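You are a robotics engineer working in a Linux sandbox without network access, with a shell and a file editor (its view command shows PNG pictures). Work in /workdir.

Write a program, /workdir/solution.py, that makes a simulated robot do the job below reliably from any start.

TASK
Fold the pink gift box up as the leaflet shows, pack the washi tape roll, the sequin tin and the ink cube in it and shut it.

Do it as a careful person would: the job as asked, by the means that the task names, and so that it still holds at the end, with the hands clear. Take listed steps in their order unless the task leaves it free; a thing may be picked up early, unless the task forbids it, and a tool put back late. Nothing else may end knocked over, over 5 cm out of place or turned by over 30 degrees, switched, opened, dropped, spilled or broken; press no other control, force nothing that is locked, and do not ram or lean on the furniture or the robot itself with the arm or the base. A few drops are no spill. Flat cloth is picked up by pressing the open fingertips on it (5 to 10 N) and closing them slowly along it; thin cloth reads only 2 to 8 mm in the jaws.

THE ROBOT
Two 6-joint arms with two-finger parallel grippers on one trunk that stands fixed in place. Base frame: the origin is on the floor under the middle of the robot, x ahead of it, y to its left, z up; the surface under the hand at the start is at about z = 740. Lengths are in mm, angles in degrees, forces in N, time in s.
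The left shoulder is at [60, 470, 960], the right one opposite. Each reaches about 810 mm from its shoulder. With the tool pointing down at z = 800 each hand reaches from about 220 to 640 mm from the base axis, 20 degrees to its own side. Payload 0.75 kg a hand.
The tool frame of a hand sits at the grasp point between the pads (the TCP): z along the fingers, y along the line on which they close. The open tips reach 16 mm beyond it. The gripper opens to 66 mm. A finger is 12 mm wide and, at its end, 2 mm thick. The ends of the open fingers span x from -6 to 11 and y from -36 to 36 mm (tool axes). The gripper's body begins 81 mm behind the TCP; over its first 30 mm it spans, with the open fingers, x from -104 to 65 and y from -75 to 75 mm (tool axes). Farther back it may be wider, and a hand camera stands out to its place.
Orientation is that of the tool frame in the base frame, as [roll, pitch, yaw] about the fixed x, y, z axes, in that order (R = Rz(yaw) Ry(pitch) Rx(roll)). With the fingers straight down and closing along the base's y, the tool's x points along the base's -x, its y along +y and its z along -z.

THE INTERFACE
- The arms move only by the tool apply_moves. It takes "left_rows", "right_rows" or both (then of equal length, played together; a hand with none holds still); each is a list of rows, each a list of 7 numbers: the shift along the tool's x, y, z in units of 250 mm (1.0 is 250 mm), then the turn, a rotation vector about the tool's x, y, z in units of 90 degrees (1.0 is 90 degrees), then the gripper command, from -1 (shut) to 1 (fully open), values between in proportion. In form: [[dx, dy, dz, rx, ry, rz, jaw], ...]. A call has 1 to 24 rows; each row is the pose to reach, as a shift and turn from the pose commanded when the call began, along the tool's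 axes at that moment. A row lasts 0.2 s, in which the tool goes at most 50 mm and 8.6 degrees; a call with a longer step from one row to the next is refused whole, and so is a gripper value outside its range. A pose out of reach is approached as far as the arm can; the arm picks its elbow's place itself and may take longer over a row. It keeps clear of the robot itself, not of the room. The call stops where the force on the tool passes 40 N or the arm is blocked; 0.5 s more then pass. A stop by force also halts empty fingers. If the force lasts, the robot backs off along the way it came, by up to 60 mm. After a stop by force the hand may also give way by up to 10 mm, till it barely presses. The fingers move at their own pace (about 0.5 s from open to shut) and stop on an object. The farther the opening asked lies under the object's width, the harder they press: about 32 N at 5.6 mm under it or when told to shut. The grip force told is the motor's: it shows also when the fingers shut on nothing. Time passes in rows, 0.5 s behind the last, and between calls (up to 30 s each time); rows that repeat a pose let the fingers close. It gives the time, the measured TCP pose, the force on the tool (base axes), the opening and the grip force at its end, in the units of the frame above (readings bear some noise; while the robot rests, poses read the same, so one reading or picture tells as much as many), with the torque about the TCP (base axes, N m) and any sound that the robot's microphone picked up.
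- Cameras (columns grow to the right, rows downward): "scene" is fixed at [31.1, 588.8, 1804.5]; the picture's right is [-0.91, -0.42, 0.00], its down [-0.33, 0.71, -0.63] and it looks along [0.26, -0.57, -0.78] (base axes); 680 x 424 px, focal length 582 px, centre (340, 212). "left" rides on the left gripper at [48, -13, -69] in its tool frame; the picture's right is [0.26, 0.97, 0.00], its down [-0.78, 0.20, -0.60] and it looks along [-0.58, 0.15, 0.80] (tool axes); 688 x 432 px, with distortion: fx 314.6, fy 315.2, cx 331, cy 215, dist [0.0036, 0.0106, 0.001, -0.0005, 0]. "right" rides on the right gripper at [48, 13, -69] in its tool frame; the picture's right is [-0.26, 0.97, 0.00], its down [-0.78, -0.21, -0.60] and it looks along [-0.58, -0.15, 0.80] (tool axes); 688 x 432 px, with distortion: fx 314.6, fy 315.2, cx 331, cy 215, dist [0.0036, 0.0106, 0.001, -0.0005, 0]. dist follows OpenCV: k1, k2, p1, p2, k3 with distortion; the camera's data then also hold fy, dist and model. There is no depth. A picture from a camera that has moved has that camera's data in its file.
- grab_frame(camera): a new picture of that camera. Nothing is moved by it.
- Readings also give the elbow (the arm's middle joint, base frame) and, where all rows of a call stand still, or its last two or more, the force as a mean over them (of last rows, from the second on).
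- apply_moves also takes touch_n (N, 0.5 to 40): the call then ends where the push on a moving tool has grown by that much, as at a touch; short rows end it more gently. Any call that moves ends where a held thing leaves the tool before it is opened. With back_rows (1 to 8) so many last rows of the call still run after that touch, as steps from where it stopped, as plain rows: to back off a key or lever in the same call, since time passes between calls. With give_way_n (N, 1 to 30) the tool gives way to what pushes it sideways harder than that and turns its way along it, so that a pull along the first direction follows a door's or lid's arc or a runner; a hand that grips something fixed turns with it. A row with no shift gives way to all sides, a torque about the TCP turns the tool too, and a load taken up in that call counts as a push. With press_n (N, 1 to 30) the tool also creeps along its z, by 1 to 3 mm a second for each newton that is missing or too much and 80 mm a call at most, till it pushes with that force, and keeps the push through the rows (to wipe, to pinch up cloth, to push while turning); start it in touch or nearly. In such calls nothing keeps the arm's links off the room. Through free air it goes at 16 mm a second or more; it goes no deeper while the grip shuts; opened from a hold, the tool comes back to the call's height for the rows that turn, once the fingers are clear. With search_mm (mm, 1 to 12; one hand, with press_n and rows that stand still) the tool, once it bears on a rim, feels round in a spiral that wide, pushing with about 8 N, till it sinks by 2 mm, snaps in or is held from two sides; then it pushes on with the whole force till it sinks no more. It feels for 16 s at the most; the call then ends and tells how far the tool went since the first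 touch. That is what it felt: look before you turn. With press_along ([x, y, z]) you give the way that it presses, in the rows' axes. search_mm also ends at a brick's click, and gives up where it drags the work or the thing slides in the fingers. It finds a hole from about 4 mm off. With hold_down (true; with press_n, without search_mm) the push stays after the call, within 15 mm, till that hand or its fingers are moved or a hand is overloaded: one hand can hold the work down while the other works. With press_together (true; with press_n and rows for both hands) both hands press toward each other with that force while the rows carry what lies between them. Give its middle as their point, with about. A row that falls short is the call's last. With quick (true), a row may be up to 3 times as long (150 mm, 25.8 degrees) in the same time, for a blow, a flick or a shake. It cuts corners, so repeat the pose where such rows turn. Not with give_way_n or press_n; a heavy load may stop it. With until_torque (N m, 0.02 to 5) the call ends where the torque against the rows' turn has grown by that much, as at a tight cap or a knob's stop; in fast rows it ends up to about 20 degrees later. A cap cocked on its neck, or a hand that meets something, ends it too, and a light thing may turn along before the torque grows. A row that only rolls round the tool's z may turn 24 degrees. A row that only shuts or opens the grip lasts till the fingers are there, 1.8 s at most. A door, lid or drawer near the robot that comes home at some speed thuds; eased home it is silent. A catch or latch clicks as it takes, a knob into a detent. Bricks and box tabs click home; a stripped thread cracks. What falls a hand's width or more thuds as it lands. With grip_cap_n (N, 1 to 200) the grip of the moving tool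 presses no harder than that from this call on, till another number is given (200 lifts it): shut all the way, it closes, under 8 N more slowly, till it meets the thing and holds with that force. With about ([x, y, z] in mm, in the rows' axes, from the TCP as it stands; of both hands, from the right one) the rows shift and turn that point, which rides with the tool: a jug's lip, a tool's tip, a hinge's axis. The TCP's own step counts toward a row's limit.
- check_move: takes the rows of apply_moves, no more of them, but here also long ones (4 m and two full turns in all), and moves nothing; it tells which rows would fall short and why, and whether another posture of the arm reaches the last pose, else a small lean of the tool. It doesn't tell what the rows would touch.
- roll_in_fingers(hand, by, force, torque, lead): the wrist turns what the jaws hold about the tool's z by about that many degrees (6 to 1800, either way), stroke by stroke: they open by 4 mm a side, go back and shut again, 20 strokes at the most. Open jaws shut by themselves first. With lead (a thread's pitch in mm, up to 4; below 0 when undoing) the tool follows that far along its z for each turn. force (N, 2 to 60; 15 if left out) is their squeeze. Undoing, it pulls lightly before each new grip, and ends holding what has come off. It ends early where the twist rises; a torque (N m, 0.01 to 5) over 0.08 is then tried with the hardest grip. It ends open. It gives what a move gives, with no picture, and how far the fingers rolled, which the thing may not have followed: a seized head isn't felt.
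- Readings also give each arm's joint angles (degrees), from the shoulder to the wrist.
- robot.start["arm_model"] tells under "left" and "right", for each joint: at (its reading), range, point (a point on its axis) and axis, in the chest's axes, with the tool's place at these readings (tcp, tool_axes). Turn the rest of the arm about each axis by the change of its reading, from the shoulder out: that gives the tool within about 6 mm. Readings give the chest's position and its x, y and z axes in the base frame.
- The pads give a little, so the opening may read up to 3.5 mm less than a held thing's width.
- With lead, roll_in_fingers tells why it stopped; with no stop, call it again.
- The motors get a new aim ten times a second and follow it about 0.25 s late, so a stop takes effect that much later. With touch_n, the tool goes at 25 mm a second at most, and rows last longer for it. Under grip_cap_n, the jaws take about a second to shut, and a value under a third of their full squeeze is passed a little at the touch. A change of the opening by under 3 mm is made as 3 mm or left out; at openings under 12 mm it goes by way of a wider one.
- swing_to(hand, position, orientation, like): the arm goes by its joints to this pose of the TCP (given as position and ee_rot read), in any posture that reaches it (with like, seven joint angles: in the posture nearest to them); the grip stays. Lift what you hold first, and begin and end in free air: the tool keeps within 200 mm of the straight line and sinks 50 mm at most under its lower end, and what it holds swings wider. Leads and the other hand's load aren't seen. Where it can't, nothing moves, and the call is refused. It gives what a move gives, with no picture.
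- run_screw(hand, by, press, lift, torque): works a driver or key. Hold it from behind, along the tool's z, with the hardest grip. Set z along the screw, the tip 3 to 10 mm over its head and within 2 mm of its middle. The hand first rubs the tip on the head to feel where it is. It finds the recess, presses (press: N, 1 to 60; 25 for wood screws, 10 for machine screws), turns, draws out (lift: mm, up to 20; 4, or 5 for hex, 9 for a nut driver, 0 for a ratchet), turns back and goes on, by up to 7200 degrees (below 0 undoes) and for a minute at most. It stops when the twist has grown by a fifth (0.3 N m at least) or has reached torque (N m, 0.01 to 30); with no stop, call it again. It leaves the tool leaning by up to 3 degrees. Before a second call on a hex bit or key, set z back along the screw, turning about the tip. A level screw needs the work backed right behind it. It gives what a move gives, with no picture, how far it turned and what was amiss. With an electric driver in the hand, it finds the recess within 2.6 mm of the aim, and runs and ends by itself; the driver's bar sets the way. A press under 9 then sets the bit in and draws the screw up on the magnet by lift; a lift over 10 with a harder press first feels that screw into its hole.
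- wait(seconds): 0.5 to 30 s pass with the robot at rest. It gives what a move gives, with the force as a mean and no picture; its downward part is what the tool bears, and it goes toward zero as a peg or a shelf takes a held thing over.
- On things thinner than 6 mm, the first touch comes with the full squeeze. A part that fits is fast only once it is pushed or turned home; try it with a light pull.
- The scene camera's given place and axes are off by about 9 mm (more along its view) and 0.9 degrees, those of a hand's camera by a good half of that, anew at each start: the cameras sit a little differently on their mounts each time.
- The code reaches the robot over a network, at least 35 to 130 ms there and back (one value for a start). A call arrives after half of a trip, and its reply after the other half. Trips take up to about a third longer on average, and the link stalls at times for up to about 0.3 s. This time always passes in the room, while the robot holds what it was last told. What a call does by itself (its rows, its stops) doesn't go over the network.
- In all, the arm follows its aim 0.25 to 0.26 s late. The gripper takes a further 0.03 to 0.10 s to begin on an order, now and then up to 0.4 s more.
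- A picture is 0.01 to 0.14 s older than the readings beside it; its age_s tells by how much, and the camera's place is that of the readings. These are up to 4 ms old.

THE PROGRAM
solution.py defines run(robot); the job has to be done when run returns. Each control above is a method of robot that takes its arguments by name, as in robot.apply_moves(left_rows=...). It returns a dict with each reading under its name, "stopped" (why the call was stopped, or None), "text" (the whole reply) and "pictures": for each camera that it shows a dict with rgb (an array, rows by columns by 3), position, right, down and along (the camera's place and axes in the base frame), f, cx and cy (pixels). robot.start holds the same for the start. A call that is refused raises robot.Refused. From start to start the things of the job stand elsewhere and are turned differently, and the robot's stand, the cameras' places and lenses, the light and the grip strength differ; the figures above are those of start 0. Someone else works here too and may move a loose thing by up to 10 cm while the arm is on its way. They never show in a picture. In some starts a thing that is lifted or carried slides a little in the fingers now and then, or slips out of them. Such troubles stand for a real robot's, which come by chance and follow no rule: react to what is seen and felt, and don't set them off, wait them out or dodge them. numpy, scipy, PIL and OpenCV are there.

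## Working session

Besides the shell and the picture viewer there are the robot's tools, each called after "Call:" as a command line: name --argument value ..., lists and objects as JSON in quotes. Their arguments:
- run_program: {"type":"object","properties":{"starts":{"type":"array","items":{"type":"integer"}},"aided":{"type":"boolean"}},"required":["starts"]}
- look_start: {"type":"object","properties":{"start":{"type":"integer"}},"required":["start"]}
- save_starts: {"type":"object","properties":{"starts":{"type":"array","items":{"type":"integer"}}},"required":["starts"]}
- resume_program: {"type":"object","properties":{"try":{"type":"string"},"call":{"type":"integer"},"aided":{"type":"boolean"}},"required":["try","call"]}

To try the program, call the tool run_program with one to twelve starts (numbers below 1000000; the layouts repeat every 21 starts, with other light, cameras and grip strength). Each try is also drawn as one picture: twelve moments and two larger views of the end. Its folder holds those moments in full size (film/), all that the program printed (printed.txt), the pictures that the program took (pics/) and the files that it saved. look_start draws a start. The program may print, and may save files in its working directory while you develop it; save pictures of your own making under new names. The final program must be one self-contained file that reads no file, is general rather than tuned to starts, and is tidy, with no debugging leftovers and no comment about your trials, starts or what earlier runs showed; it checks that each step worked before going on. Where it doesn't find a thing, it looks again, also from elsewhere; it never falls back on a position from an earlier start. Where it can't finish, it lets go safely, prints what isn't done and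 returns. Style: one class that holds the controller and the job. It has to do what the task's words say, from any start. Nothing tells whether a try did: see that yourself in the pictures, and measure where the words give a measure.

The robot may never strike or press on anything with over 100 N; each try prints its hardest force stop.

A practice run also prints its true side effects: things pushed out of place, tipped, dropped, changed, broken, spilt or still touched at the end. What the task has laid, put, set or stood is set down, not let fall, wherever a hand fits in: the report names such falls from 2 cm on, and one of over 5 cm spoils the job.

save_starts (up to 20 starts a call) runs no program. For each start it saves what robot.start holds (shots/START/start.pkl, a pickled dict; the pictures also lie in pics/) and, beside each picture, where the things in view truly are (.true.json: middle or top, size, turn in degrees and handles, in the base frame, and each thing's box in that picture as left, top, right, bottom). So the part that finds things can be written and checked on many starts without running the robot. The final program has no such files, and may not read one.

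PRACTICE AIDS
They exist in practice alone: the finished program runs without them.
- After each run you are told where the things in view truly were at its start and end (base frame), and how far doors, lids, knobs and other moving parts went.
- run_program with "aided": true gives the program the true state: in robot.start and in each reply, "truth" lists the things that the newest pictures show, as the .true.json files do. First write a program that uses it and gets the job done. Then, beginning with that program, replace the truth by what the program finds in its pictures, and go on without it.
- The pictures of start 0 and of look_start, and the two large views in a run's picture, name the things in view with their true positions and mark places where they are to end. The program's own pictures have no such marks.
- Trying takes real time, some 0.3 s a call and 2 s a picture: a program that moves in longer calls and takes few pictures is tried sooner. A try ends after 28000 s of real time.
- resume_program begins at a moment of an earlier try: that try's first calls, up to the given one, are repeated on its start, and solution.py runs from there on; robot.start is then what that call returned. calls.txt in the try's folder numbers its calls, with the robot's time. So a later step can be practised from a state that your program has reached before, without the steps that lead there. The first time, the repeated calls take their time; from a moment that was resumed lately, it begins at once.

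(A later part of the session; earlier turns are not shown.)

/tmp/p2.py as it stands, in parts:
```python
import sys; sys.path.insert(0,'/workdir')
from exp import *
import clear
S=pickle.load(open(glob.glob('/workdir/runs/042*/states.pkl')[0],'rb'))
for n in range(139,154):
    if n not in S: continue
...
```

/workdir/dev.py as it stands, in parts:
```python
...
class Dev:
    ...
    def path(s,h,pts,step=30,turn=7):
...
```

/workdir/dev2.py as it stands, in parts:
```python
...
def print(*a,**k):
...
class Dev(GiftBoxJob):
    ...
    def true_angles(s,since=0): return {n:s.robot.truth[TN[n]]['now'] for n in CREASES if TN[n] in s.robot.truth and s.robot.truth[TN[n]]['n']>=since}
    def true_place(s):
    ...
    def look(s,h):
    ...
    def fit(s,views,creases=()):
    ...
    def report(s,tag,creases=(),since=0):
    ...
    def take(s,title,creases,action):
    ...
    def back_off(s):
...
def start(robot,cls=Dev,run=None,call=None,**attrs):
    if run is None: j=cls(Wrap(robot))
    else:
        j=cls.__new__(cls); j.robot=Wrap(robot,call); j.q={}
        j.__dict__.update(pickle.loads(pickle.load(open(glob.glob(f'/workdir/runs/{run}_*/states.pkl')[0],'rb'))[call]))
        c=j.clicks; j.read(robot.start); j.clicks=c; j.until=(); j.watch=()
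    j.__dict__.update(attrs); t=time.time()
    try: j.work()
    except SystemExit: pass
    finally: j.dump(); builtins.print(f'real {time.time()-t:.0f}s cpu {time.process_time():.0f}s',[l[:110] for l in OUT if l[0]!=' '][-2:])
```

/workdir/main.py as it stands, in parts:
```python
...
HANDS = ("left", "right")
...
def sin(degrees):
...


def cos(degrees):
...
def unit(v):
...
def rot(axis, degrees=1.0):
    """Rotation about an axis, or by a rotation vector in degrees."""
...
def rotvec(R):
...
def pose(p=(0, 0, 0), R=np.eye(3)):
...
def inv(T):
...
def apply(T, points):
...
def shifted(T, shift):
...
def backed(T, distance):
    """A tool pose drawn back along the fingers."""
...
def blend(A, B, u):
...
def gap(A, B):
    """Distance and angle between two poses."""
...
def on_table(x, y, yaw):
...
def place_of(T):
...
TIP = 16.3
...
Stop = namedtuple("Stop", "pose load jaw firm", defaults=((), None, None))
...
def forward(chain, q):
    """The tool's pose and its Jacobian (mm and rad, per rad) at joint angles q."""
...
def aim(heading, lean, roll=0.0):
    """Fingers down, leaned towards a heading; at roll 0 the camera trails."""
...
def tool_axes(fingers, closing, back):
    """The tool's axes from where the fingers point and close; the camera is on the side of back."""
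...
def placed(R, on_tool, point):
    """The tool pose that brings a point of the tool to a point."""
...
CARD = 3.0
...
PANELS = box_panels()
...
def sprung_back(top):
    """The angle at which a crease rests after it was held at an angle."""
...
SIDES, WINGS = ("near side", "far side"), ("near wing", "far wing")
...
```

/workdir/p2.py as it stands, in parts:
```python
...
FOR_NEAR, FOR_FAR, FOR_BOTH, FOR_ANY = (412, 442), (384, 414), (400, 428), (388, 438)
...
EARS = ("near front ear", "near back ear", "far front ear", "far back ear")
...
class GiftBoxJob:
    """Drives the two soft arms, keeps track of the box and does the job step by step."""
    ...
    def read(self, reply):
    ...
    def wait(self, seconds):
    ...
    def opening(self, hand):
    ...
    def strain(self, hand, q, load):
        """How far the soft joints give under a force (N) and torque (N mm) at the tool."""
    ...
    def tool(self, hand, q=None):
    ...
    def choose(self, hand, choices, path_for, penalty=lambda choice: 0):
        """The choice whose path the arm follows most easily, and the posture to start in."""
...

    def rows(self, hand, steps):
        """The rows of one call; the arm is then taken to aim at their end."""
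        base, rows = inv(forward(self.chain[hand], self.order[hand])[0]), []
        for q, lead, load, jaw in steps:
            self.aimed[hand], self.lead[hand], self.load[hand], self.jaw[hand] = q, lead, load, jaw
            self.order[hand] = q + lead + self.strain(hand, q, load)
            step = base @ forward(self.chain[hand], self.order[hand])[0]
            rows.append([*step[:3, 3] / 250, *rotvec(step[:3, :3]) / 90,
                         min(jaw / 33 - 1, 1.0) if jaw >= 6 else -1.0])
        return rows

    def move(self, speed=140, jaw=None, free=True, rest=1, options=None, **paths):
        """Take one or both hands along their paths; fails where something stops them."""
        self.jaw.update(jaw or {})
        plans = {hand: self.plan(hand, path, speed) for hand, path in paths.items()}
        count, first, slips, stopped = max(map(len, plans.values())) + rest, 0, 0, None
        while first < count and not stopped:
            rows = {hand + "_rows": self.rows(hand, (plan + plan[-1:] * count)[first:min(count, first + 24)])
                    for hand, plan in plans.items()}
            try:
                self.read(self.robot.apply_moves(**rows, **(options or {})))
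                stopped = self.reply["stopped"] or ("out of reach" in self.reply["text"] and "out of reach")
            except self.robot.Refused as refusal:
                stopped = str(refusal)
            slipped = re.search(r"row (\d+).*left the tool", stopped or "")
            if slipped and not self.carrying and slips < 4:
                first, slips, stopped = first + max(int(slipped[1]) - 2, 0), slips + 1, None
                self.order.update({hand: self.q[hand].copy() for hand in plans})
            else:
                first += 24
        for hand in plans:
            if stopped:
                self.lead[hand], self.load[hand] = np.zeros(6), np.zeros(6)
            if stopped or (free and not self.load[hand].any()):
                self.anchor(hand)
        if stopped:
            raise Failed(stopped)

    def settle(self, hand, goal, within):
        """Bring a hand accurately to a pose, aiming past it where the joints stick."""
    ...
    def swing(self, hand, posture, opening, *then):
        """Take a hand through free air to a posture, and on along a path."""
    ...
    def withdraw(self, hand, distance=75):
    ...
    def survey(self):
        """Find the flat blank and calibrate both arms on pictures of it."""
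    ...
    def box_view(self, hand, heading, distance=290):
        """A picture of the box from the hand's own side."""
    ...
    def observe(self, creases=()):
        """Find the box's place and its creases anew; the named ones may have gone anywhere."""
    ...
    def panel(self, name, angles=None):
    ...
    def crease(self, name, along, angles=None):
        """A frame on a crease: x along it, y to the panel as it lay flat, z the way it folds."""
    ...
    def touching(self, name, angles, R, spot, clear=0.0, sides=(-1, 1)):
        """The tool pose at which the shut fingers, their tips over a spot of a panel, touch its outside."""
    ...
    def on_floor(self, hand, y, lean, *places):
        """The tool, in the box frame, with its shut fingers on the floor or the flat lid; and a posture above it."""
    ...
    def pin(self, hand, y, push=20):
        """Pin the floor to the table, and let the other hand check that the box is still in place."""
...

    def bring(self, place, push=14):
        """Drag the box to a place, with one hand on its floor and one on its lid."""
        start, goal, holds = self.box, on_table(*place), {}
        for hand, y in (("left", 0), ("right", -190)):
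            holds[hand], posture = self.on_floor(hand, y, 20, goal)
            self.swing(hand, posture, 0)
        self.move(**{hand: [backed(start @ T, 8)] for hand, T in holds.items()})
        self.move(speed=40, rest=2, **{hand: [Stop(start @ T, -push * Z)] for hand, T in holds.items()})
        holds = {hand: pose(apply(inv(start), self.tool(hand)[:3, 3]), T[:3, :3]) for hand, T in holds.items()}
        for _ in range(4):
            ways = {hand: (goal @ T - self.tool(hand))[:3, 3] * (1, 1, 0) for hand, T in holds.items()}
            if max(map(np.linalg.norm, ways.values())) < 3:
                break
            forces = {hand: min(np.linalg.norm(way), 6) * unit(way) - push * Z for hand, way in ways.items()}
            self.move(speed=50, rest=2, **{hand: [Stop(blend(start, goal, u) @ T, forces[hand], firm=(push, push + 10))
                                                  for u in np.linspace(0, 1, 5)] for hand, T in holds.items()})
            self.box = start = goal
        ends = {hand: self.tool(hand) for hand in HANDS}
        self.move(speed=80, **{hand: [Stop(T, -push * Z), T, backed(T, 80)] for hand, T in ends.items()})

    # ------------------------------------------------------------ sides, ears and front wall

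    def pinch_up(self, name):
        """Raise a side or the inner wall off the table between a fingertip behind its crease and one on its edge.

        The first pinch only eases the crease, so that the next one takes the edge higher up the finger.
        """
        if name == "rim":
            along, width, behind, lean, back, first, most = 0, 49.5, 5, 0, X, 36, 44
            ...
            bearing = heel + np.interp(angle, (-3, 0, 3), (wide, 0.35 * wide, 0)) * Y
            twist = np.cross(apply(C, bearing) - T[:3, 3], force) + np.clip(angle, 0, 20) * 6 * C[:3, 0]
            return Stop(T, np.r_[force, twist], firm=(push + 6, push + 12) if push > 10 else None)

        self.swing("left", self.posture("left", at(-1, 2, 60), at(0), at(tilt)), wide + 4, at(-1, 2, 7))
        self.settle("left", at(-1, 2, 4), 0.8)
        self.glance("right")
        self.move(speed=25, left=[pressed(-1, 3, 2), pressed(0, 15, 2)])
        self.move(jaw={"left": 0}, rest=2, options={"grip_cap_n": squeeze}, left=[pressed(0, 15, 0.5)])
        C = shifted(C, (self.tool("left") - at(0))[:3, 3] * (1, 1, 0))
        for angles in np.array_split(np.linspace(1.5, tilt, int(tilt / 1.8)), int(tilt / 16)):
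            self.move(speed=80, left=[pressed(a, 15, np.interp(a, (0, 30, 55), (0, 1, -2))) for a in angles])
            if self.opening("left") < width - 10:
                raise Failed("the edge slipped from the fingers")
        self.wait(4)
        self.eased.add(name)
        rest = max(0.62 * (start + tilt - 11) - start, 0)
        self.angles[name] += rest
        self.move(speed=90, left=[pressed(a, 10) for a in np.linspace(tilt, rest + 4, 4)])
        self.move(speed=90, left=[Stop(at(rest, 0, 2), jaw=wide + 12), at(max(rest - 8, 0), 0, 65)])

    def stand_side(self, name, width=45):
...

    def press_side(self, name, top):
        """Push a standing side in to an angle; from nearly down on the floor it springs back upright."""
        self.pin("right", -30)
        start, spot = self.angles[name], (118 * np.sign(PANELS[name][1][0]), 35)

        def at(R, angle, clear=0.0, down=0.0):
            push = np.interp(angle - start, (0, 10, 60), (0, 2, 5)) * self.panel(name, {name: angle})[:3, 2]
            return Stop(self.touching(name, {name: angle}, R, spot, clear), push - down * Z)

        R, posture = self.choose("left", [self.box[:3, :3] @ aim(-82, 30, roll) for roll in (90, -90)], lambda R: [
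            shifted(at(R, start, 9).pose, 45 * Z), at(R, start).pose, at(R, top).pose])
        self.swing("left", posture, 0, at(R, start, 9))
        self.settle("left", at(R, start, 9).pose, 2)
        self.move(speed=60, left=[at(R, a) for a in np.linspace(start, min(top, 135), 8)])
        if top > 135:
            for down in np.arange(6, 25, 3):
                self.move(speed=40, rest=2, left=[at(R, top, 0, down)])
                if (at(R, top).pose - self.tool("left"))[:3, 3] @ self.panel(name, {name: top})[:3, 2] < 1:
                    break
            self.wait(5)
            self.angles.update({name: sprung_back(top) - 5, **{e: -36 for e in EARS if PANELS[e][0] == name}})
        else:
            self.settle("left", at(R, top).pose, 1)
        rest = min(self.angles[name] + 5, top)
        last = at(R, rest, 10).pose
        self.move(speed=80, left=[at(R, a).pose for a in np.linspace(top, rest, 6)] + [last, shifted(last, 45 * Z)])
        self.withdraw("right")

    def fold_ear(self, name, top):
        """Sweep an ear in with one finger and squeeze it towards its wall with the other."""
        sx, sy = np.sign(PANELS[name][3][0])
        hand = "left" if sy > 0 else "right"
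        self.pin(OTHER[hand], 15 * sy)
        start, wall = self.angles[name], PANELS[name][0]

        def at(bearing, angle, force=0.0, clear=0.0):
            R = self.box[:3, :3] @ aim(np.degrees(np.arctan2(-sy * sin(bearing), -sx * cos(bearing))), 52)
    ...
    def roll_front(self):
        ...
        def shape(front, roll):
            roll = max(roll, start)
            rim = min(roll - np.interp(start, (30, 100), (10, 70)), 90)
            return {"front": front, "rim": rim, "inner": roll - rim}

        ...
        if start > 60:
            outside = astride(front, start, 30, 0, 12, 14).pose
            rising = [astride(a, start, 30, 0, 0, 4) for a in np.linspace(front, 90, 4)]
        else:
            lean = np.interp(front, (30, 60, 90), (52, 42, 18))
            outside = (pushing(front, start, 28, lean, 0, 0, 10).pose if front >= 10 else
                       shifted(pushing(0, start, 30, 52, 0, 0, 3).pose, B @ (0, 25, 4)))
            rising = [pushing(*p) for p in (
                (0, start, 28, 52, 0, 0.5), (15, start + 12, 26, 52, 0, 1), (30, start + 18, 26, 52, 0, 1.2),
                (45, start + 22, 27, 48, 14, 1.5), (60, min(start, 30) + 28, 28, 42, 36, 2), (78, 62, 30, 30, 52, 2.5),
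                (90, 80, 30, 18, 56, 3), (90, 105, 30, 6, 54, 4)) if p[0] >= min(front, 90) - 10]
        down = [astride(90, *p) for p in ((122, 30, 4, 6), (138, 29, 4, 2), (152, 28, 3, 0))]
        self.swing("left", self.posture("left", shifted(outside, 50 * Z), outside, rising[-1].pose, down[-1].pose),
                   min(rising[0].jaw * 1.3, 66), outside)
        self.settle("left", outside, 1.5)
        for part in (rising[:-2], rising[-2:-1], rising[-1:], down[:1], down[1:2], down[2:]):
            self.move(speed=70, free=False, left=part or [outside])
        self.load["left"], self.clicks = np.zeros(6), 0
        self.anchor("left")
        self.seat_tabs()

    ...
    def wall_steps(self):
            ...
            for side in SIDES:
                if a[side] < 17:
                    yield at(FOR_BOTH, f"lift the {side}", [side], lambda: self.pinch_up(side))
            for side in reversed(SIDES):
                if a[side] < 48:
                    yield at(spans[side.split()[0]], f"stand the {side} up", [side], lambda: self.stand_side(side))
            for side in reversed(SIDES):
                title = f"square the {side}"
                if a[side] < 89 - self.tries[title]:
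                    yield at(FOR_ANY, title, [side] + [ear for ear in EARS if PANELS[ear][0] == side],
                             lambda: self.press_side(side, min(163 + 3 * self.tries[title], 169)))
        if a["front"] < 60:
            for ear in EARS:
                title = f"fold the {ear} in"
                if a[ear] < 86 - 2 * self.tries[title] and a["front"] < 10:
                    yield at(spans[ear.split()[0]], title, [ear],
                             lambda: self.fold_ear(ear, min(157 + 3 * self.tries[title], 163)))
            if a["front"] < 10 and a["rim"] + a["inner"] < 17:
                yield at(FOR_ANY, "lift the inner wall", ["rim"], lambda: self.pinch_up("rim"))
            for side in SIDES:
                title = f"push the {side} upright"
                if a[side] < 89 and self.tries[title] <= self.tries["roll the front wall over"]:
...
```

```bash
cd /workdir
python - <<'E'
import re
s=open('p2.py').read()
old=s[s.index('    def rows(self, hand, steps):'):s.index('    def move(self, speed=140')]
new='''    def rows(self, hand, steps):
        """The rows of one call; the arm is then taken to aim at their end."""
        def ordered(order):
            return forward(self.chain[hand], order)[0]

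        base, rows = inv(ordered(self.order[hand])), []
        for q, lead, load, jaw in steps:
            self.aimed[hand], self.lead[hand], self.load[hand], self.jaw[hand] = q, lead, load, jaw
            last, wanted = self.order[hand], q + lead + self.strain(hand, q, load)
            distance, angle = gap(ordered(last), ordered(wanted))
            self.order[hand] = last + (wanted - last) / max(1, distance / 46, angle / 8)
            step = base @ ordered(self.order[hand])
            rows.append([*step[:3, 3] / 250, *rotvec(step[:3, :3]) / 90,
                         min(jaw / 33 - 1, 1.0) if jaw >= 6 else -1.0])
        return rows

'''
s=s.replace(old,new)
old=s[s.index('    def bring(self, place, push=14):'):s.index('    # ------------------------------------------------------------ sides, ears and front wall')]
new='''    def bring(self, place, push=10):
        """Drag the box to a place in short pulls, with one hand on its floor and one on its lid."""
        def ways(box):
            return {hand: (box @ T - self.tool(hand))[:3, 3] * (1, 1, 0) for hand, T in holds.items()}

        goal, holds, pull = on_table(*place), {}, dict.fromkeys(HANDS, 0.4 * push)
        for hand, y in (("left", 0), ("right", -190)):
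            holds[hand], posture = self.on_floor(hand, y, 20, goal)
            self.swing(hand, posture, 0)
        self.move(**{hand: [backed(self.box @ T, 8)] for hand, T in holds.items()})
        self.move(speed=40, rest=2, **{hand: [Stop(self.box @ T, -push * Z, firm=(push + 4, push + 8))]
                                       for hand, T in holds.items()})
        holds = {hand: pose(apply(inv(self.box), self.tool(hand)[:3, 3]), T[:3, :3]) for hand, T in holds.items()}
        for _ in range(24):
            farthest = max(np.linalg.norm((goal @ T - self.box @ T)[:2, 3]) for T in holds.values())
            if farthest < 3:
                break
            following = blend(self.box, goal, min(12 / farthest, 1))
            wanted, self.aimed = ways(following), dict(self.q)
            self.move(speed=40, **{hand: [Stop(following @ T, pull[hand] * way / max(np.linalg.norm(way), 4) - push * Z,
                                               firm=(push, push + 8))]
                                   for (hand, T), way in zip(holds.items(), wanted.values())})
            short = ways(following)
            for hand in HANDS:
                pull[hand] = np.clip(pull[hand] + 0.2 * short[hand] @ unit(wanted[hand]), 0, 12)
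            span = (following @ (holds["left"] - holds["right"]))[:3, 3]
            yaw = np.degrees(np.cross(span, short["right"] - short["left"])[2] / (span @ span))
            self.box = on_table(*place_of(following) + (0, 0, yaw))
            self.box = shifted(self.box, -sum(ways(self.box).values()) / 2)
        self.aimed = dict(self.q)
        self.move(speed=80, **{hand: [Stop(self.tool(hand), -push * Z), self.tool(hand), backed(self.tool(hand), 80)]
                               for hand in HANDS})

'''
s=s.replace(old,new)
old=s[s.index('    def press_side(self, name, top):'):s.index('    def fold_ear(self, name, top):')]
new='''    def press_side(self, name, top):
        """Push a standing side in to an angle; from nearly down on the floor it springs back upright.

        One finger pushes; the other hooks the side's edge, so that the first cannot slide to the crease.
        """
        self.pin("right", -30)
        start, sx = self.angles[name], np.sign(PANELS[name][1][0])

        def at(R, angle, force=0.0, opening=13, clear=0.0):
            outward = R[:, 1] * np.sign(R[:, 1] @ self.box[:3, 0]) * sx
            T = self.touching(name, {name: angle}, R, (sx * 114.5, 35), clear, [-np.sign(R[:, 1] @ outward)])
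            return Stop(shifted(T, -outward * opening / 2), force * self.panel(name, {name: angle})[:3, 2], opening)

        R, posture = self.choose("left", [self.box[:3, :3] @ aim(-90, 30, roll) for roll in (90, -90)], lambda R: [
            shifted(at(R, start).pose, 45 * Z), at(R, start).pose, at(R, top).pose])
        self.swing("left", posture, 30, at(R, start, 0, 30, 9))
        self.settle("left", at(R, start, 0, 30, 9).pose, 2)
        self.move(speed=60, left=[at(R, a, np.interp(a - start, (0, 10, 60), (0, 2, 5)))
                                  for a in np.linspace(start, min(top, 135), 8)])
        if top > 135:
            for angle, force in zip(np.r_[np.linspace(135, top, 4)[1:], top, top, top], range(10, 26, 3)):
                self.move(speed=40, rest=2, left=[at(R, angle, force)])
                if (at(R, top).pose - self.tool("left"))[:3, 3] @ self.panel(name, {name: top})[:3, 2] < 1:
                    break
            self.wait(5)
            self.angles.update({name: sprung_back(top) - 5, **{e: -30 for e in EARS if PANELS[e][0] == name}})
        else:
            self.settle("left", at(R, top).pose, 1)
        last = at(R, 91.5, 0, 13, 10).pose
        self.move(speed=80, left=[at(R, a).pose for a in np.linspace(top, 102, 5) if a > 100] + [last])
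        self.settle("left", last, 1)
        self.move(left=[Stop(last, jaw=20), shifted(last, 45 * Z)])
        self.withdraw("right")

'''
s=s.replace(old,new)
s=s.replace('''                if a[side] < 89 - self.tries[title]:
                    yield at(FOR_ANY, title, [side] + [ear for ear in EARS if PANELS[ear][0] == side],
                             lambda: self.press_side(side, min(163 + 3 * self.tries[title], 169)))
''','''                if a[side] < 89 - self.tries[title]:
                    yield at(FOR_ANY, title, [side] + [ear for ear in EARS if PANELS[ear][0] == side],
                             lambda: self.press_side(side, min(159 + 3 * self.tries[title], 168)))
                if a[side] > 93.5 + self.tries[f"ease the {side} back"]:
                    yield at(FOR_ANY, f"ease the {side} back", [side], lambda: self.press_side(side, a[side]))
''')
open('p2.py','w').write(s)
E
cat build.sh; ./build.sh; cat dry2.py | head -80
```

```text
#!/bin/bash
cd /workdir && cat p1.py p2.py > main.py && python -c "import main" && awk 'length>120{print FILENAME": "FNR": "length}' main.py
"""kinematic dry run of main.py: python dry2.py start [seed] [first title]"""
import sys,pickle,json,glob,inspect as I
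sys.path.insert(0,'/workdir')
import main,clear; from main import *
np.set_printoptions(precision=1,suppress=True,linewidth=200)
S=int(sys.argv[1]); seed=int(sys.argv[2]) if len(sys.argv)>2 else 0; rng=np.random.default_rng(seed)
st=pickle.load(open(f'/workdir/shots/{S}/start.pkl','rb'))
TR={t['name']:t for f in glob.glob(f'/workdir/shots/{S}/pics/*.true.json') for t in (lambda T:T if isinstance(T,list) else T['things'])(json.load(open(f)))}
def where(): return '<'.join([f'{f.function}:{f.lineno}' for f in I.stack()[2:] if f.filename.endswith('main.py') and f.function not in('move','<lambda>','take','work','<dictcomp>','plan')][:2])
class Fake:
    Refused=RuntimeError
    def __init__(s): s.start=st; s.t=0; s.n=0
    def apply_moves(s,**k):
        s.n+=1
        for h in HANDS:
            if h+'_rows' in k:
                R=np.vstack([np.zeros(7),k[h+'_rows']])
                for a,b in zip(R,R[1:]):
                    d=np.linalg.norm(a[:3]-b[:3])*250; an=np.linalg.norm(rotvec(rot(a[3:6]*90).T@rot(b[3:6]*90)))
                    if d>50 or an>8.6: print('ROW TOO LONG',h,d,an,where())
                n=len(R)-1
        s.t+=.2*n+.5; return dict(stopped=None,text='')
    def wait(s,seconds): s.t+=seconds; return dict(stopped=None,text='')
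SEEN=set()
class Dry(GiftBoxJob):
    title=''; creases=()
    def read(s,r):
        if 'pictures' in r: return GiftBoxJob.read(s,r)
        s.reply=r; s.q={h:s.aimed[h].copy() for h in HANDS}
    def opening(s,h):
        if s.jaw[h]>=6: return s.jaw[h]
        fs=[f.function for f in I.stack()[1:6]]
        if h=='left' and (s.handle is not None or 'take_front' in fs or 'seat_tabs' in fs): return 8.7
        if 'pinch_up' in fs: return 45
        if 'overbend_wing' in fs: return 35
        if h=='right' and s.title.startswith('pack') : return THINGS[s.title[9:]].width-2
        return 0
    def look(s,h): return dict(hand=h,q=s.q[h],opening=66)
    def fit(s,views,creases=()): return True
    def calibrate(s,v): return True
    def crowding(s,*a): return 0
    def spot_thing(s,v,name):
        if name not in TR: return np.array([340,-320,0.]),False
        return np.r_[TR[name]['centre'][:2],TR[name]['yaw']],False
    def take_stock(s):
        GiftBoxJob.take_stock(s); s.packed[s.title[9:]]=np.array(THINGS[s.title[9:]].spot)
    def take(s,title,creases,action):
        s.title,s.creases=title,creases; print('--',title,place_of(s.box).round()) if '-v' in sys.argv else 0
        GiftBoxJob.take(s,title,creases,action)
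        if 'roll' in title: s.clicks=2
        if 'push the' in title: s.angles[creases[0]]=92
        if seed and ('slide' in title or s.clicks<2):
            s.box=on_table(*(place_of(s.box)+rng.uniform(-1,1,3)*((9,9,3) if s.clicks<2 else (4,4,2))))
            if s.handle is not None: s.handle=inv(s.box)@s.tool('left')
    def route(s,h,goal,op):
        way=GiftBoxJob.route(s,h,goal,op); return way
    def plan(s,h,path,speed):
        steps=GiftBoxJob.plan(s,h,path,speed); o=OTHER[h]; W={}; other=clear.cloud(o,s.tool(o,s.aimed[o]),s.jaw[o])
        w=where(); free=w.startswith('swing')
        for q,_,_,jaw in steps[::2]+steps[-1:]:
            T=s.tool(h,q); P=clear.cloud(h,T,jaw)
            if T[2,3]<950 and not ('slide_to' in w or 'bring' in w or (h=='left' and s.handle is not None) or 'raise_back' in w and not free):
                for k,v in clear.clearance(h,T,jaw,s.box,s.angles,() if free else s.creases).items():
                    if v<((1.5 if free else -1) if k[0]=='finger' else 5): W[k]=min(v,W.get(k,99))
            Q=P[P[:,1]<-245]
            if len(Q) and Q[:,2].min()<772 and not s.title.startswith('pack'): W['items','']=min(Q[:,2].min()-760,W.get(('items',''),99))
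            for k,d,lim in ((('body',''),clear.platform(h,T,jaw),10),(('hand','hand'),clear.apart(other,P),20),(('leaflet',''),(0.87*(590+0.57*(P[:,2]-740)-P[:,0])).min(),5)):
                if d<lim: W[k]=min(d,W.get(k,99))
        Q=np.array([x[0] for x in steps])
        if Q[:,2].min()<30: W['elbow','']=Q[:,2].min()
        if Q[:,4].min()<3: W['pitch','']=Q[:,4].min()
        if W and (w,s.title,tuple(W)) not in SEEN: SEEN.add((w,s.title,tuple(W))); print('!',s.title,'|',w,h[0],clear.worst(W,4))
        return steps
    def back_off(s): print('FAILED in',s.title,place_of(s.box),[f'{f.name}:{f.lineno}' for f in __import__('traceback').extract_tb(sys.exc_info()[2])[1:4]]); raise SystemExit
if __name__=='__main__':
    F=Fake(); j=Dry(F)
    t=TR['pink gift box']; main.find_blank=lambda *a:(np.r_[t['centre'][:2],t['yaw']%360-180],1)
    j.work(); print('dry ok',round(F.t),'s',F.n,'calls')
```

```bash
cd /workdir && python - <<'E'
s=open('p2.py').read()
s=s.replace("clear, [-np.sign(R[:, 1] @ outward)])","clear, [np.sign(R[:, 1] @ outward)])")
s=s.replace('''        def at(R, angle, force=0.0, opening=13, clear=0.0):
''','''        def at(R, angle, force=0.0, clear=0.0, opening=13):
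''')
s=s.replace('''        self.swing("left", posture, 30, at(R, start, 0, 30, 9))
        self.settle("left", at(R, start, 0, 30, 9).pose, 2)
        self.move(speed=60, left=[at(R, a, np.interp(a - start, (0, 10, 60), (0, 2, 5)))
                                  for a in np.linspace(start, min(top, 135), 8)])
''','''        self.swing("left", posture, 30, at(R, start, 0, 9, 30))
        self.settle("left", at(R, start, 0, 9, 30).pose, 2)
        self.move(speed=60, left=[at(R, a, np.interp(a - start, (0, 10, 60), (0, 2, 5)), 0, 13 if a > 80 else 22)
                                  for a in np.linspace(start, min(top, 135), 8)])
''')
s=s.replace("last = at(R, 91.5, 0, 13, 10).pose","last = at(R, 91.5, 0, 10).pose")
s=s.replace('''        self.move(speed=90, left=[Stop(at(rest, 0, 2), jaw=wide + 12), at(max(rest - 8, 0), 0, 65)])
''','''        self.move(speed=90, rest=2, jaw={"left": self.opening("left") + 6}, left=[at(rest, 2, 1)])
        self.move(speed=90, left=[at(rest, 2, 8), Stop(at(max(rest - 8, 0), 0, 65), jaw=wide + 12)])
''')
s=s.replace('''            rim = min(roll - np.interp(start, (30, 100), (10, 70)), 90)
''','''            rim = min(roll - np.interp(start, (10, 30, 100), (10, 20, 70)), 90)
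''')
s=s.replace('''                (0, start, 28, 52, 0, 0.5), (15, start + 12, 26, 52, 0, 1), (30, start + 18, 26, 52, 0, 1.2),
                (45, start + 22, 27, 48, 14, 1.5), (60, min(start, 30) + 28, 28, 42, 36, 2), (78, 62, 30, 30, 52, 2.5),
                (90, 80, 30, 18, 56, 3), (90, 105, 30, 6, 54, 4)) if p[0] >= min(front, 90) - 10]
''','''                (0, start, 28, 52, 0, 0.5), (15, start + 10, 22, 52, 0, 1), (30, start + 15, 17, 52, 0, 1.5),
                (45, start + 18, 14, 48, 14, 2), (60, start + 20, 13, 42, 30, 2.5), (78, start + 22, 13, 36, 36, 3.5),
                (90, start + 30, 15, 30, 40, 6), (90, 80, 19, 18, 46, 7), (90, 105, 24, 6, 50, 6))
                if p[0] >= min(front, 90) - 10]
''')
s=s.replace('''        for part in (rising[:-2], rising[-2:-1], rising[-1:], down[:1], down[1:2], down[2:]):
''','''        for part in (rising[:-3], rising[-3:-2], rising[-2:-1], rising[-1:], down[:1], down[1:2], down[2:]):
''')
open('p2.py','w').write(s)
E
./build.sh; python dry2.py 3 0 2>&1 | cut -c1-200 | tail -40
```

```text
! stand the near side up | swing:883<stand_side:1161 l [('body/', 6)]
! fold the far back ear in | swing:883<fold_ear:1233 r [('leaflet/', 5)]
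! fold the flap in | turn_leaf:1424 r [('cam/near wing', 0)]
! fold the flap in | turn_leaf:1427 r [('cam/near wing', 0)]
The box is folded, packed and shut.
dry ok 935 s 365 calls
```

```bash
cd /workdir && sed -i "s#runs/{run}_\*/states.pkl#runs/{run}*/states.pkl#" dev2.py && cat > x_pinch.py <<'E'
from dev2 import *
import json
class P(Dev):
    def trial(self,name,squeeze,bias,parts,tilt=17,pics=False):
        along,width,behind,lean,back=35,45,7,20,Y
        C = self.crease(name, along)
        back, heel, wide = C[:3, :3].T @ self.box[:3, :3] @ back, np.array([0, -behind, CARD / 2]), width + behind
        def at(angle, out=0.0, height=0.0):
            angle=angle+bias*np.interp(angle,(0,10),(1,0))
            span = rot(X, angle) @ (0, width, -CARD / 2) - heel
            slant = np.interp(angle, (30, 56), (lean, min(lean, 6)))
            R = tool_axes(np.cross(unit(span), X) * cos(slant) - np.sign(back[0]) * X * sin(slant), span, back)
            finger = (8 if lean else 3, -np.sign(R[:, 1] @ span) * np.linalg.norm(span) / 2, TIP)
            return C @ placed(R, finger, heel + (0, out, height + width * max(-sin(angle), 0)))
        def pressed(angle, push, out=0.0):
            T, force = at(angle, out), -push * C[:3, 2]
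            bearing = heel + np.interp(angle, (-3, 0, 3), (wide, 0.35 * wide, 0)) * Y
            twist = np.cross(apply(C, bearing) - T[:3, 3], force) + np.clip(angle, 0, 20) * 6 * C[:3, 0]
            return Stop(T, np.r_[force, twist], firm=(push + 6, push + 12) if push > 10 else None)
        rec=dict(name=name,squeeze=squeeze,bias=bias,parts=parts,box=place_of(self.box).round(1).tolist(),n=self.robot.n,a0=self.angles[name])
        def snap(tag,cam=None):
            T=inv(C0)@self.tool('left'); op=self.opening('left')
            tips=sorted([apply(T,(8,s*op/2,TIP)) for s in(-1,1)],key=lambda p:p[1])
            d=dict(op=op,grip=self.reply['left_grip_force'],F=(C0[:3,:3].T@self.reply['left_contact_force']).round(1).tolist(),M=(C0[:3,:3].T@self.reply['left_wrist_torque']).round(2).tolist(),A=(tips[0]+(0,0,1.5)).round(1).tolist(),B=(tips[1]+(0,0,1.5)).round(1).tolist())
            if cam:
                self.look(cam); d['true']=self.true_angles().get(name); d['n']=self.robot.n; d['place']=(self.true_place()+self.gauge).round(1).tolist()
            rec[tag]=d
        self.swing("left", self.posture("left", at(-1, 2, 60), at(0), at(tilt)), wide + 4, at(-1, 2, 7))
        self.settle("left", at(-1, 2, 4), 0.8); C0=C
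        snap('hover')
        self.move(speed=25, left=[pressed(-1, 3, 2), pressed(0, 15, 2)]); snap('press')
        self.move(jaw={"left": 0}, rest=2, options={"grip_cap_n": squeeze}, left=[pressed(0, 15, 0.5)]); snap('close','left')
        C = shifted(C, (self.tool("left") - at(0))[:3, 3] * (1, 1, 0))
        ok=True
        for k,angles in enumerate(np.array_split(np.linspace(1.5, tilt, int(tilt / 1.8)), parts)):
            self.move(speed=80, left=[pressed(a, 15, np.interp(a, (0, 30, 55), (0, 1, -2))) for a in angles])
            snap(f't{k}','left' if k==parts-1 else None)
            if self.opening("left") < width - 10: ok=False; break
        rec['ok']=ok; open('trials.jsonl','a').write(json.dumps(rec,default=float)+'\n')
        if not ok: self.back_off2(); return
        self.move(speed=90, left=[pressed(a, 10) for a in np.linspace(tilt, 3, 4)])
        self.move(speed=90, rest=2, jaw={"left": self.opening("left") + 6}, left=[at(0, 2, 1)])
        self.move(speed=90, left=[at(0, 2, 8), Stop(at(0, 0, 65), jaw=wide + 12)])
    def back_off2(s): GiftBoxJob.back_off(s)
    def work(s):
        s.survey(); s.observe(); rng=np.random.default_rng(int(abs(s.box[0,3])*100))
        for k in range(10):
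            x,y,yaw=place_of(s.box); 
            if not(398<x<430 and abs(y-48)<15 and abs(yaw-5)<5):
                s.take('bring',(),lambda:s.bring((414,48,5))); s.tries.clear()
            v=(8,0,1) if k<2 else (int(rng.choice([5,8,12])),float(rng.choice([0,-1.2])),int(rng.choice([1,3])))
            name=SIDES[k%2]
            try: s.trial(name,*v)
            except Failed as f: print('failed',f); s.back_off2()
            s.move(left=[shifted(s.tool('left'),60*Z)])
            s.fit([s.box_view('left',65),s.look('right')],[name]); s.report(f'{name} {v}',[name],s.robot.n-3)
E
cat > solution.py <<'E'
import sys; sys.path.insert(0,'/workdir')
from dev2 import *
import x_pinch
W=dict.fromkeys('press_side fold_ear roll_front seat_tabs raise_front raise_back overbend_wing shut_lid pack'.split(),'own')
def run(robot):
    if robot.start['clock']>0: start(robot,run='078_start4',call=424,watch=W,until=('roll the front wall over',))
    else: start(robot,cls=x_pinch.P,watch={'bring':None})
E
cat old_solution_075.py | head -5
```

```text
import sys; sys.path.insert(0,'/workdir')
from exp import *
def run(robot):
    j=resume(robot,'070',452)
    try: go(j)
```

Call:
run_program --starts '[0,1,2,3,4,5,6,7,8,9,10,11]' --aided true

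```text
start 0: the program ran to its end; ended at 394 s after 252 calls; force stops 0; side effects: none; picture: runs/079_start0/film.png
truly, at the start (base frame, mm): pink gift box middle [348.0, 64.0, 741.0], turned 175.0 degrees; washi tape roll middle [341.0, -284.0, 750.0], turned -90.0 degrees; pink gift box inside top [348.0, 62.0, 743.0], turned 175.0 degrees; sequin tin middle [431.0, -362.0, 750.0], turned -90.0 degrees; ink cube middle [516.0, -337.0, 750.0], turned -66.0 degrees; pink gift box right back ear middle [236.0, -20.0, 741.0], turned to 0.0 degrees (shut 90.0, open 0.0); pink gift box back wall middle [340.0, -30.0, 741.0], turned to -0.0 degrees (shut 90.0, open 0.0); pink gift box right side middle [245.0, 73.0, 741.0], turned to -0.0 degrees (shut 90.0, open 0.0); pink gift box right lid wing middle [238.0, -113.0, 741.0], turned to 0.0 degrees (shut 90.0, open 0.0); pink gift box lid middle [332.0, -118.0, 741.0], turned to -0.0 degrees (shut 90.0, open 0.0); pink gift box left back ear middle [443.0, -38.0, 741.0], turned to 0.0 degrees (shut 90.0, open 0.0); pink gift box front wall middle [357.0, 158.0, 741.0], turned to -0.0 degrees (shut 90.0, open 0.0); pink gift box left side middle [452.0, 55.0, 741.0], turned to 0.0 degrees (shut 90.0, open 0.0); pink gift box right front ear middle [253.0, 170.0, 741.0], turned to -0.0 degrees (shut 90.0, open 0.0); pink gift box left lid wing middle [425.0, -130.0, 741.0], turned to 0.0 degrees (shut 90.0, open 0.0); stand post middle [574.0, -452.0, 835.0], turned -90.0 degrees
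truly, at the end (base frame, mm): pink gift box middle [426.0, 52.0, 741.0], turned -179.0 degrees; washi tape roll middle [341.0, -284.0, 750.0], turned -90.0 degrees; pink gift box inside top [426.0, 50.0, 743.0], turned -179.0 degrees; sequin tin middle [431.0, -362.0, 750.0], turned -90.0 degrees; ink cube middle [516.0, -337.0, 750.0], turned -66.0 degrees; pink gift box right front ear middle [320.0, 146.0, 745.0], turned to -0.0 degrees (shut 90.0, open 0.0); pink gift box right back ear middle [324.0, -44.0, 745.0], turned to 0.1 degrees (shut 90.0, open 0.0); pink gift box wall top middle [423.0, 172.0, 742.0], turned to -0.0 degrees (shut 90.0, open 0.0); pink gift box inner wall middle [423.0, 197.0, 742.0], turned to -0.0 degrees (shut 90.0, open 0.0); pink gift box front wall middle [424.0, 146.0, 742.0], turned to 0.2 degrees (shut 90.0, open 0.0); pink gift box right lid wing middle [336.0, -137.0, 742.0], turned to 0.2 degrees (shut 90.0, open 0.0); pink gift box back wall middle [428.0, -43.0, 741.0], turned to 0.0 degrees (shut 90.0, open 0.0); pink gift box lid middle [430.0, -132.0, 741.0], turned to -0.0 degrees (shut 90.0, open 0.0); pink gift box right side middle [322.0, 49.0, 745.0], turned to 8.1 degrees (shut 90.0, open 0.0); pink gift box lid flap middle [432.0, -216.0, 742.0], turned to 0.1 degrees (shut 90.0, open 0.0); pink gift box left front ear middle [528.0, 150.0, 743.0], turned to 0.3 degrees (shut 90.0, open 0.0)
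truly, parts that move: pink gift box right back ear turns from 90 (shut) to 0 (open) degrees: 0 at the start, 0 to 0.1 on the way, 0.1 at the end; pink gift box back wall turns from 90 (shut) to 0 (open) degrees: -0 at the start, -0 to 0.1 on the way, 0 at the end; pink gift box right side turns from 90 (shut) to 0 (open) degrees: -0 at the start, -0 to 21.8 on the way, 8.1 at the end; pink gift box right lid wing turns from 90 (shut) to 0 (open) degrees: 0 at the start, 0 to 0.2 on the way, 0.2 at the end; pink gift box lid turns from 90 (shut) to 0 (open) degrees: -0 at the start, -0.1 to -0 on the way, -0 at the end; pink gift box left back ear turns from 90 (shut) to 0 (open) degrees: 0 at the start, 0 to 0.5 on the way, 0.5 at the end; pink gift box front wall turns from 90 (shut) to 0 (open) degrees: -0 at the start, -0 to 0.4 on the way, 0.2 at the end; pink gift box left side turns from 90 (shut) to 0 (open) degrees: 0 at the start, 0 to 16.2 on the way, 2.4 at the end
real 494s cpu 24s ['#231 t361 near side (8, 0.0, 1): [421  50   1]  nS10(8)', '#252 t393 far side (8, -1.2, 3): [425  50   1]  fS3(2)']

start 1: the program ran to its end; ended at 402 s after 260 calls; force stops 1, the hardest at 40 N; side effects: none; picture: runs/079_start1/film.png
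truly, at the start (base frame, mm): pink gift box middle [397.0, 3.0, 741.0], turned -162.0 degrees; washi tape roll middle [291.0, -288.0, 750.0], turned -82.0 degrees; pink gift box inside top [398.0, 1.0, 743.0], turned -162.0 degrees; sequin tin middle [419.0, -334.0, 750.0], turned -103.0 degrees; ink cube middle [579.0, -297.0, 750.0], turned -101.0 degrees; price board middle [409.0, -487.0, 777.0], turned -90.0 degrees; header sign middle [489.0, -487.0, 779.0], turned -90.0 degrees; stand post middle [574.0, -452.0, 835.0], turned -90.0 degrees; stand post middle [574.0, -522.0, 835.0], turned -90.0 degrees; ball nut middle [329.0, -455.0, 752.0], turned -90.0 degrees; parts holder middle [492.0, -487.0, 752.0], turned -90.0 degrees; ball nut middle [329.0, -519.0, 752.0], turned -90.0 degrees; pink gift box lid flap middle [480.0, -252.0, 741.0], turned to 0.0 degrees (shut 90.0, open 0.0); charm peg middle [393.0, -646.0, 758.0], turned -90.0 degrees; pink gift box right lid wing middle [366.0, -203.0, 741.0], turned to 0.0 degrees (shut 90.0, open 0.0); pink gift box right side middle [298.0, -29.0, 741.0], turned to 0.0 degrees (shut 90.0, open 0.0)
truly, at the end (base frame, mm): pink gift box middle [414.0, 46.0, 742.0], turned -174.0 degrees; pink gift box inside top [415.0, 44.0, 743.0], turned -174.0 degrees; sequin tin middle [419.0, -334.0, 750.0], turned -103.0 degrees; ink cube middle [579.0, -297.0, 750.0], turned -101.0 degrees; pink gift box right front ear middle [301.0, 132.0, 743.0], turned to 0.2 degrees (shut 90.0, open 0.0); pink gift box wall top middle [402.0, 166.0, 742.0], turned to 0.0 degrees (shut 90.0, open 0.0); pink gift box inner wall middle [399.0, 191.0, 742.0], turned to 0.0 degrees (shut 90.0, open 0.0); pink gift box front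 wall middle [405.0, 140.0, 742.0], turned to 0.2 degrees (shut 90.0, open 0.0); pink gift box right back ear middle [321.0, -58.0, 743.0], turned to 0.4 degrees (shut 90.0, open 0.0); pink gift box back wall middle [424.0, -48.0, 742.0], turned to -0.0 degrees (shut 90.0, open 0.0); pink gift box lid middle [433.0, -136.0, 742.0], turned to -0.0 degrees (shut 90.0, open 0.0); pink gift box right side middle [311.0, 35.0, 743.0], turned to 3.1 degrees (shut 90.0, open 0.0); pink gift box lid flap middle [442.0, -220.0, 742.0], turned to 0.3 degrees (shut 90.0, open 0.0); pink gift box left front ear middle [508.0, 153.0, 743.0], turned to 0.2 degrees (shut 90.0, open 0.0); pink gift box left back ear middle [527.0, -36.0, 743.0], turned to 0.4 degrees (shut 90.0, open 0.0); pink gift box left lid wing middle [527.0, -129.0, 742.0], turned to 0.3 degrees (shut 90.0, open 0.0)
truly, parts that move: pink gift box lid flap turns from 90 (shut) to 0 (open) degrees: 0 at the start, 0 to 0.3 on the way, 0.3 at the end; pink gift box right lid wing turns from 90 (shut) to 0 (open) degrees: 0 at the start, 0 to 0.4 on the way, 0.4 at the end; pink gift box right side turns from 90 (shut) to 0 (open) degrees: 0 at the start, 0 to 17.2 on the way, 3.1 at the end; pink gift box right back ear turns from 90 (shut) to 0 (open) degrees: 0 at the start, 0 to 0.6 on the way, 0.4 at the end; pink gift box lid turns from 90 (shut) to 0 (open) degrees: 0 at the start, -0.1 to 0.1 on the way, -0 at the end; pink gift box right front ear turns from 90 (shut) to 0 (open) degrees: -0 at the start, -0 to 0.3 on the way, 0.2 at the end; pink gift box back wall turns from 90 (shut) to 0 (open) degrees: -0 at the start, -0 to 0.1 on the way, -0 at the end; pink gift box front wall turns from 90 (shut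) to 0 (open) degrees: -0 at the start, -0 to 0.3 on the way, 0.2 at the end
real 522s cpu 25s ['#243 t376 near side (12, -1.2, 3): [410  47   7]  nS1(3)', '#260 t402 far side (12, 0.0, 3): [417  48   6]  fS2(3)']

start 2: the program ran to its end; ended at 364 s after 241 calls; force stops 0; side effects: none; picture: runs/079_start2/film.png
truly, at the start (base frame, mm): pink gift box middle [444.0, 2.0, 741.0], turned 171.0 degrees; washi tape roll middle [302.0, -311.0, 750.0], turned -92.0 degrees; pink gift box inside top [444.0, 0.0, 743.0], turned 171.0 degrees; sequin tin middle [412.0, -341.0, 750.0], turned -111.0 degrees; ink cube middle [547.0, -327.0, 750.0], turned -106.0 degrees; pink gift box right side middle [341.0, 18.0, 741.0], turned to 0.0 degrees (shut 90.0, open 0.0); pink gift box right back ear middle [327.0, -75.0, 741.0], turned to 0.0 degrees (shut 90.0, open 0.0); pink gift box right front ear middle [356.0, 113.0, 741.0], turned to -0.0 degrees (shut 90.0, open 0.0); pink gift box back wall middle [429.0, -91.0, 741.0], turned to -0.0 degrees (shut 90.0, open 0.0); pink gift box front wall middle [458.0, 95.0, 741.0], turned to -0.0 degrees (shut 90.0, open 0.0); pink gift box wall top middle [462.0, 120.0, 741.0], turned to -0.0 degrees (shut 90.0, open 0.0); pink gift box inner wall middle [466.0, 146.0, 741.0], turned to 0.0 degrees (shut 90.0, open 0.0); pink gift box right lid wing middle [322.0, -168.0, 741.0], turned to 0.0 degrees (shut 90.0, open 0.0); pink gift box left side middle [547.0, -14.0, 741.0], turned to 0.0 degrees (shut 90.0, open 0.0); pink gift box lid flap middle [403.0, -263.0, 741.0], turned to 0.0 degrees (shut 90.0, open 0.0); pink gift box lid middle [416.0, -179.0, 741.0], turned to 0.0 degrees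 (shut 90.0, open 0.0)
truly, at the end (base frame, mm): pink gift box middle [415.0, 40.0, 741.0], turned -176.0 degrees; washi tape roll middle [302.0, -311.0, 750.0], turned -92.0 degrees; pink gift box inside top [416.0, 39.0, 743.0], turned -176.0 degrees; sequin tin middle [412.0, -341.0, 750.0], turned -111.0 degrees; ink cube middle [547.0, -327.0, 750.0], turned -106.0 degrees; pink gift box right front ear middle [304.0, 129.0, 745.0], turned to -0.0 degrees (shut 90.0, open 0.0); pink gift box right back ear middle [319.0, -61.0, 745.0], turned to 0.2 degrees (shut 90.0, open 0.0); pink gift box wall top middle [406.0, 160.0, 742.0], turned to -0.0 degrees (shut 90.0, open 0.0); pink gift box inner wall middle [404.0, 186.0, 742.0], turned to -0.0 degrees (shut 90.0, open 0.0); pink gift box front wall middle [408.0, 134.0, 742.0], turned to 0.1 degrees (shut 90.0, open 0.0); pink gift box back wall middle [423.0, -54.0, 742.0], turned to 0.0 degrees (shut 90.0, open 0.0); pink gift box right lid wing middle [336.0, -152.0, 742.0], turned to 0.4 degrees (shut 90.0, open 0.0); pink gift box lid middle [430.0, -142.0, 742.0], turned to -0.0 degrees (shut 90.0, open 0.0); pink gift box right side middle [312.0, 32.0, 745.0], turned to 8.3 degrees (shut 90.0, open 0.0); pink gift box lid flap middle [436.0, -227.0, 742.0], turned to 0.1 degrees (shut 90.0, open 0.0); pink gift box left front ear middle [511.0, 145.0, 744.0], turned to 0.2 degrees (shut 90.0, open 0.0)
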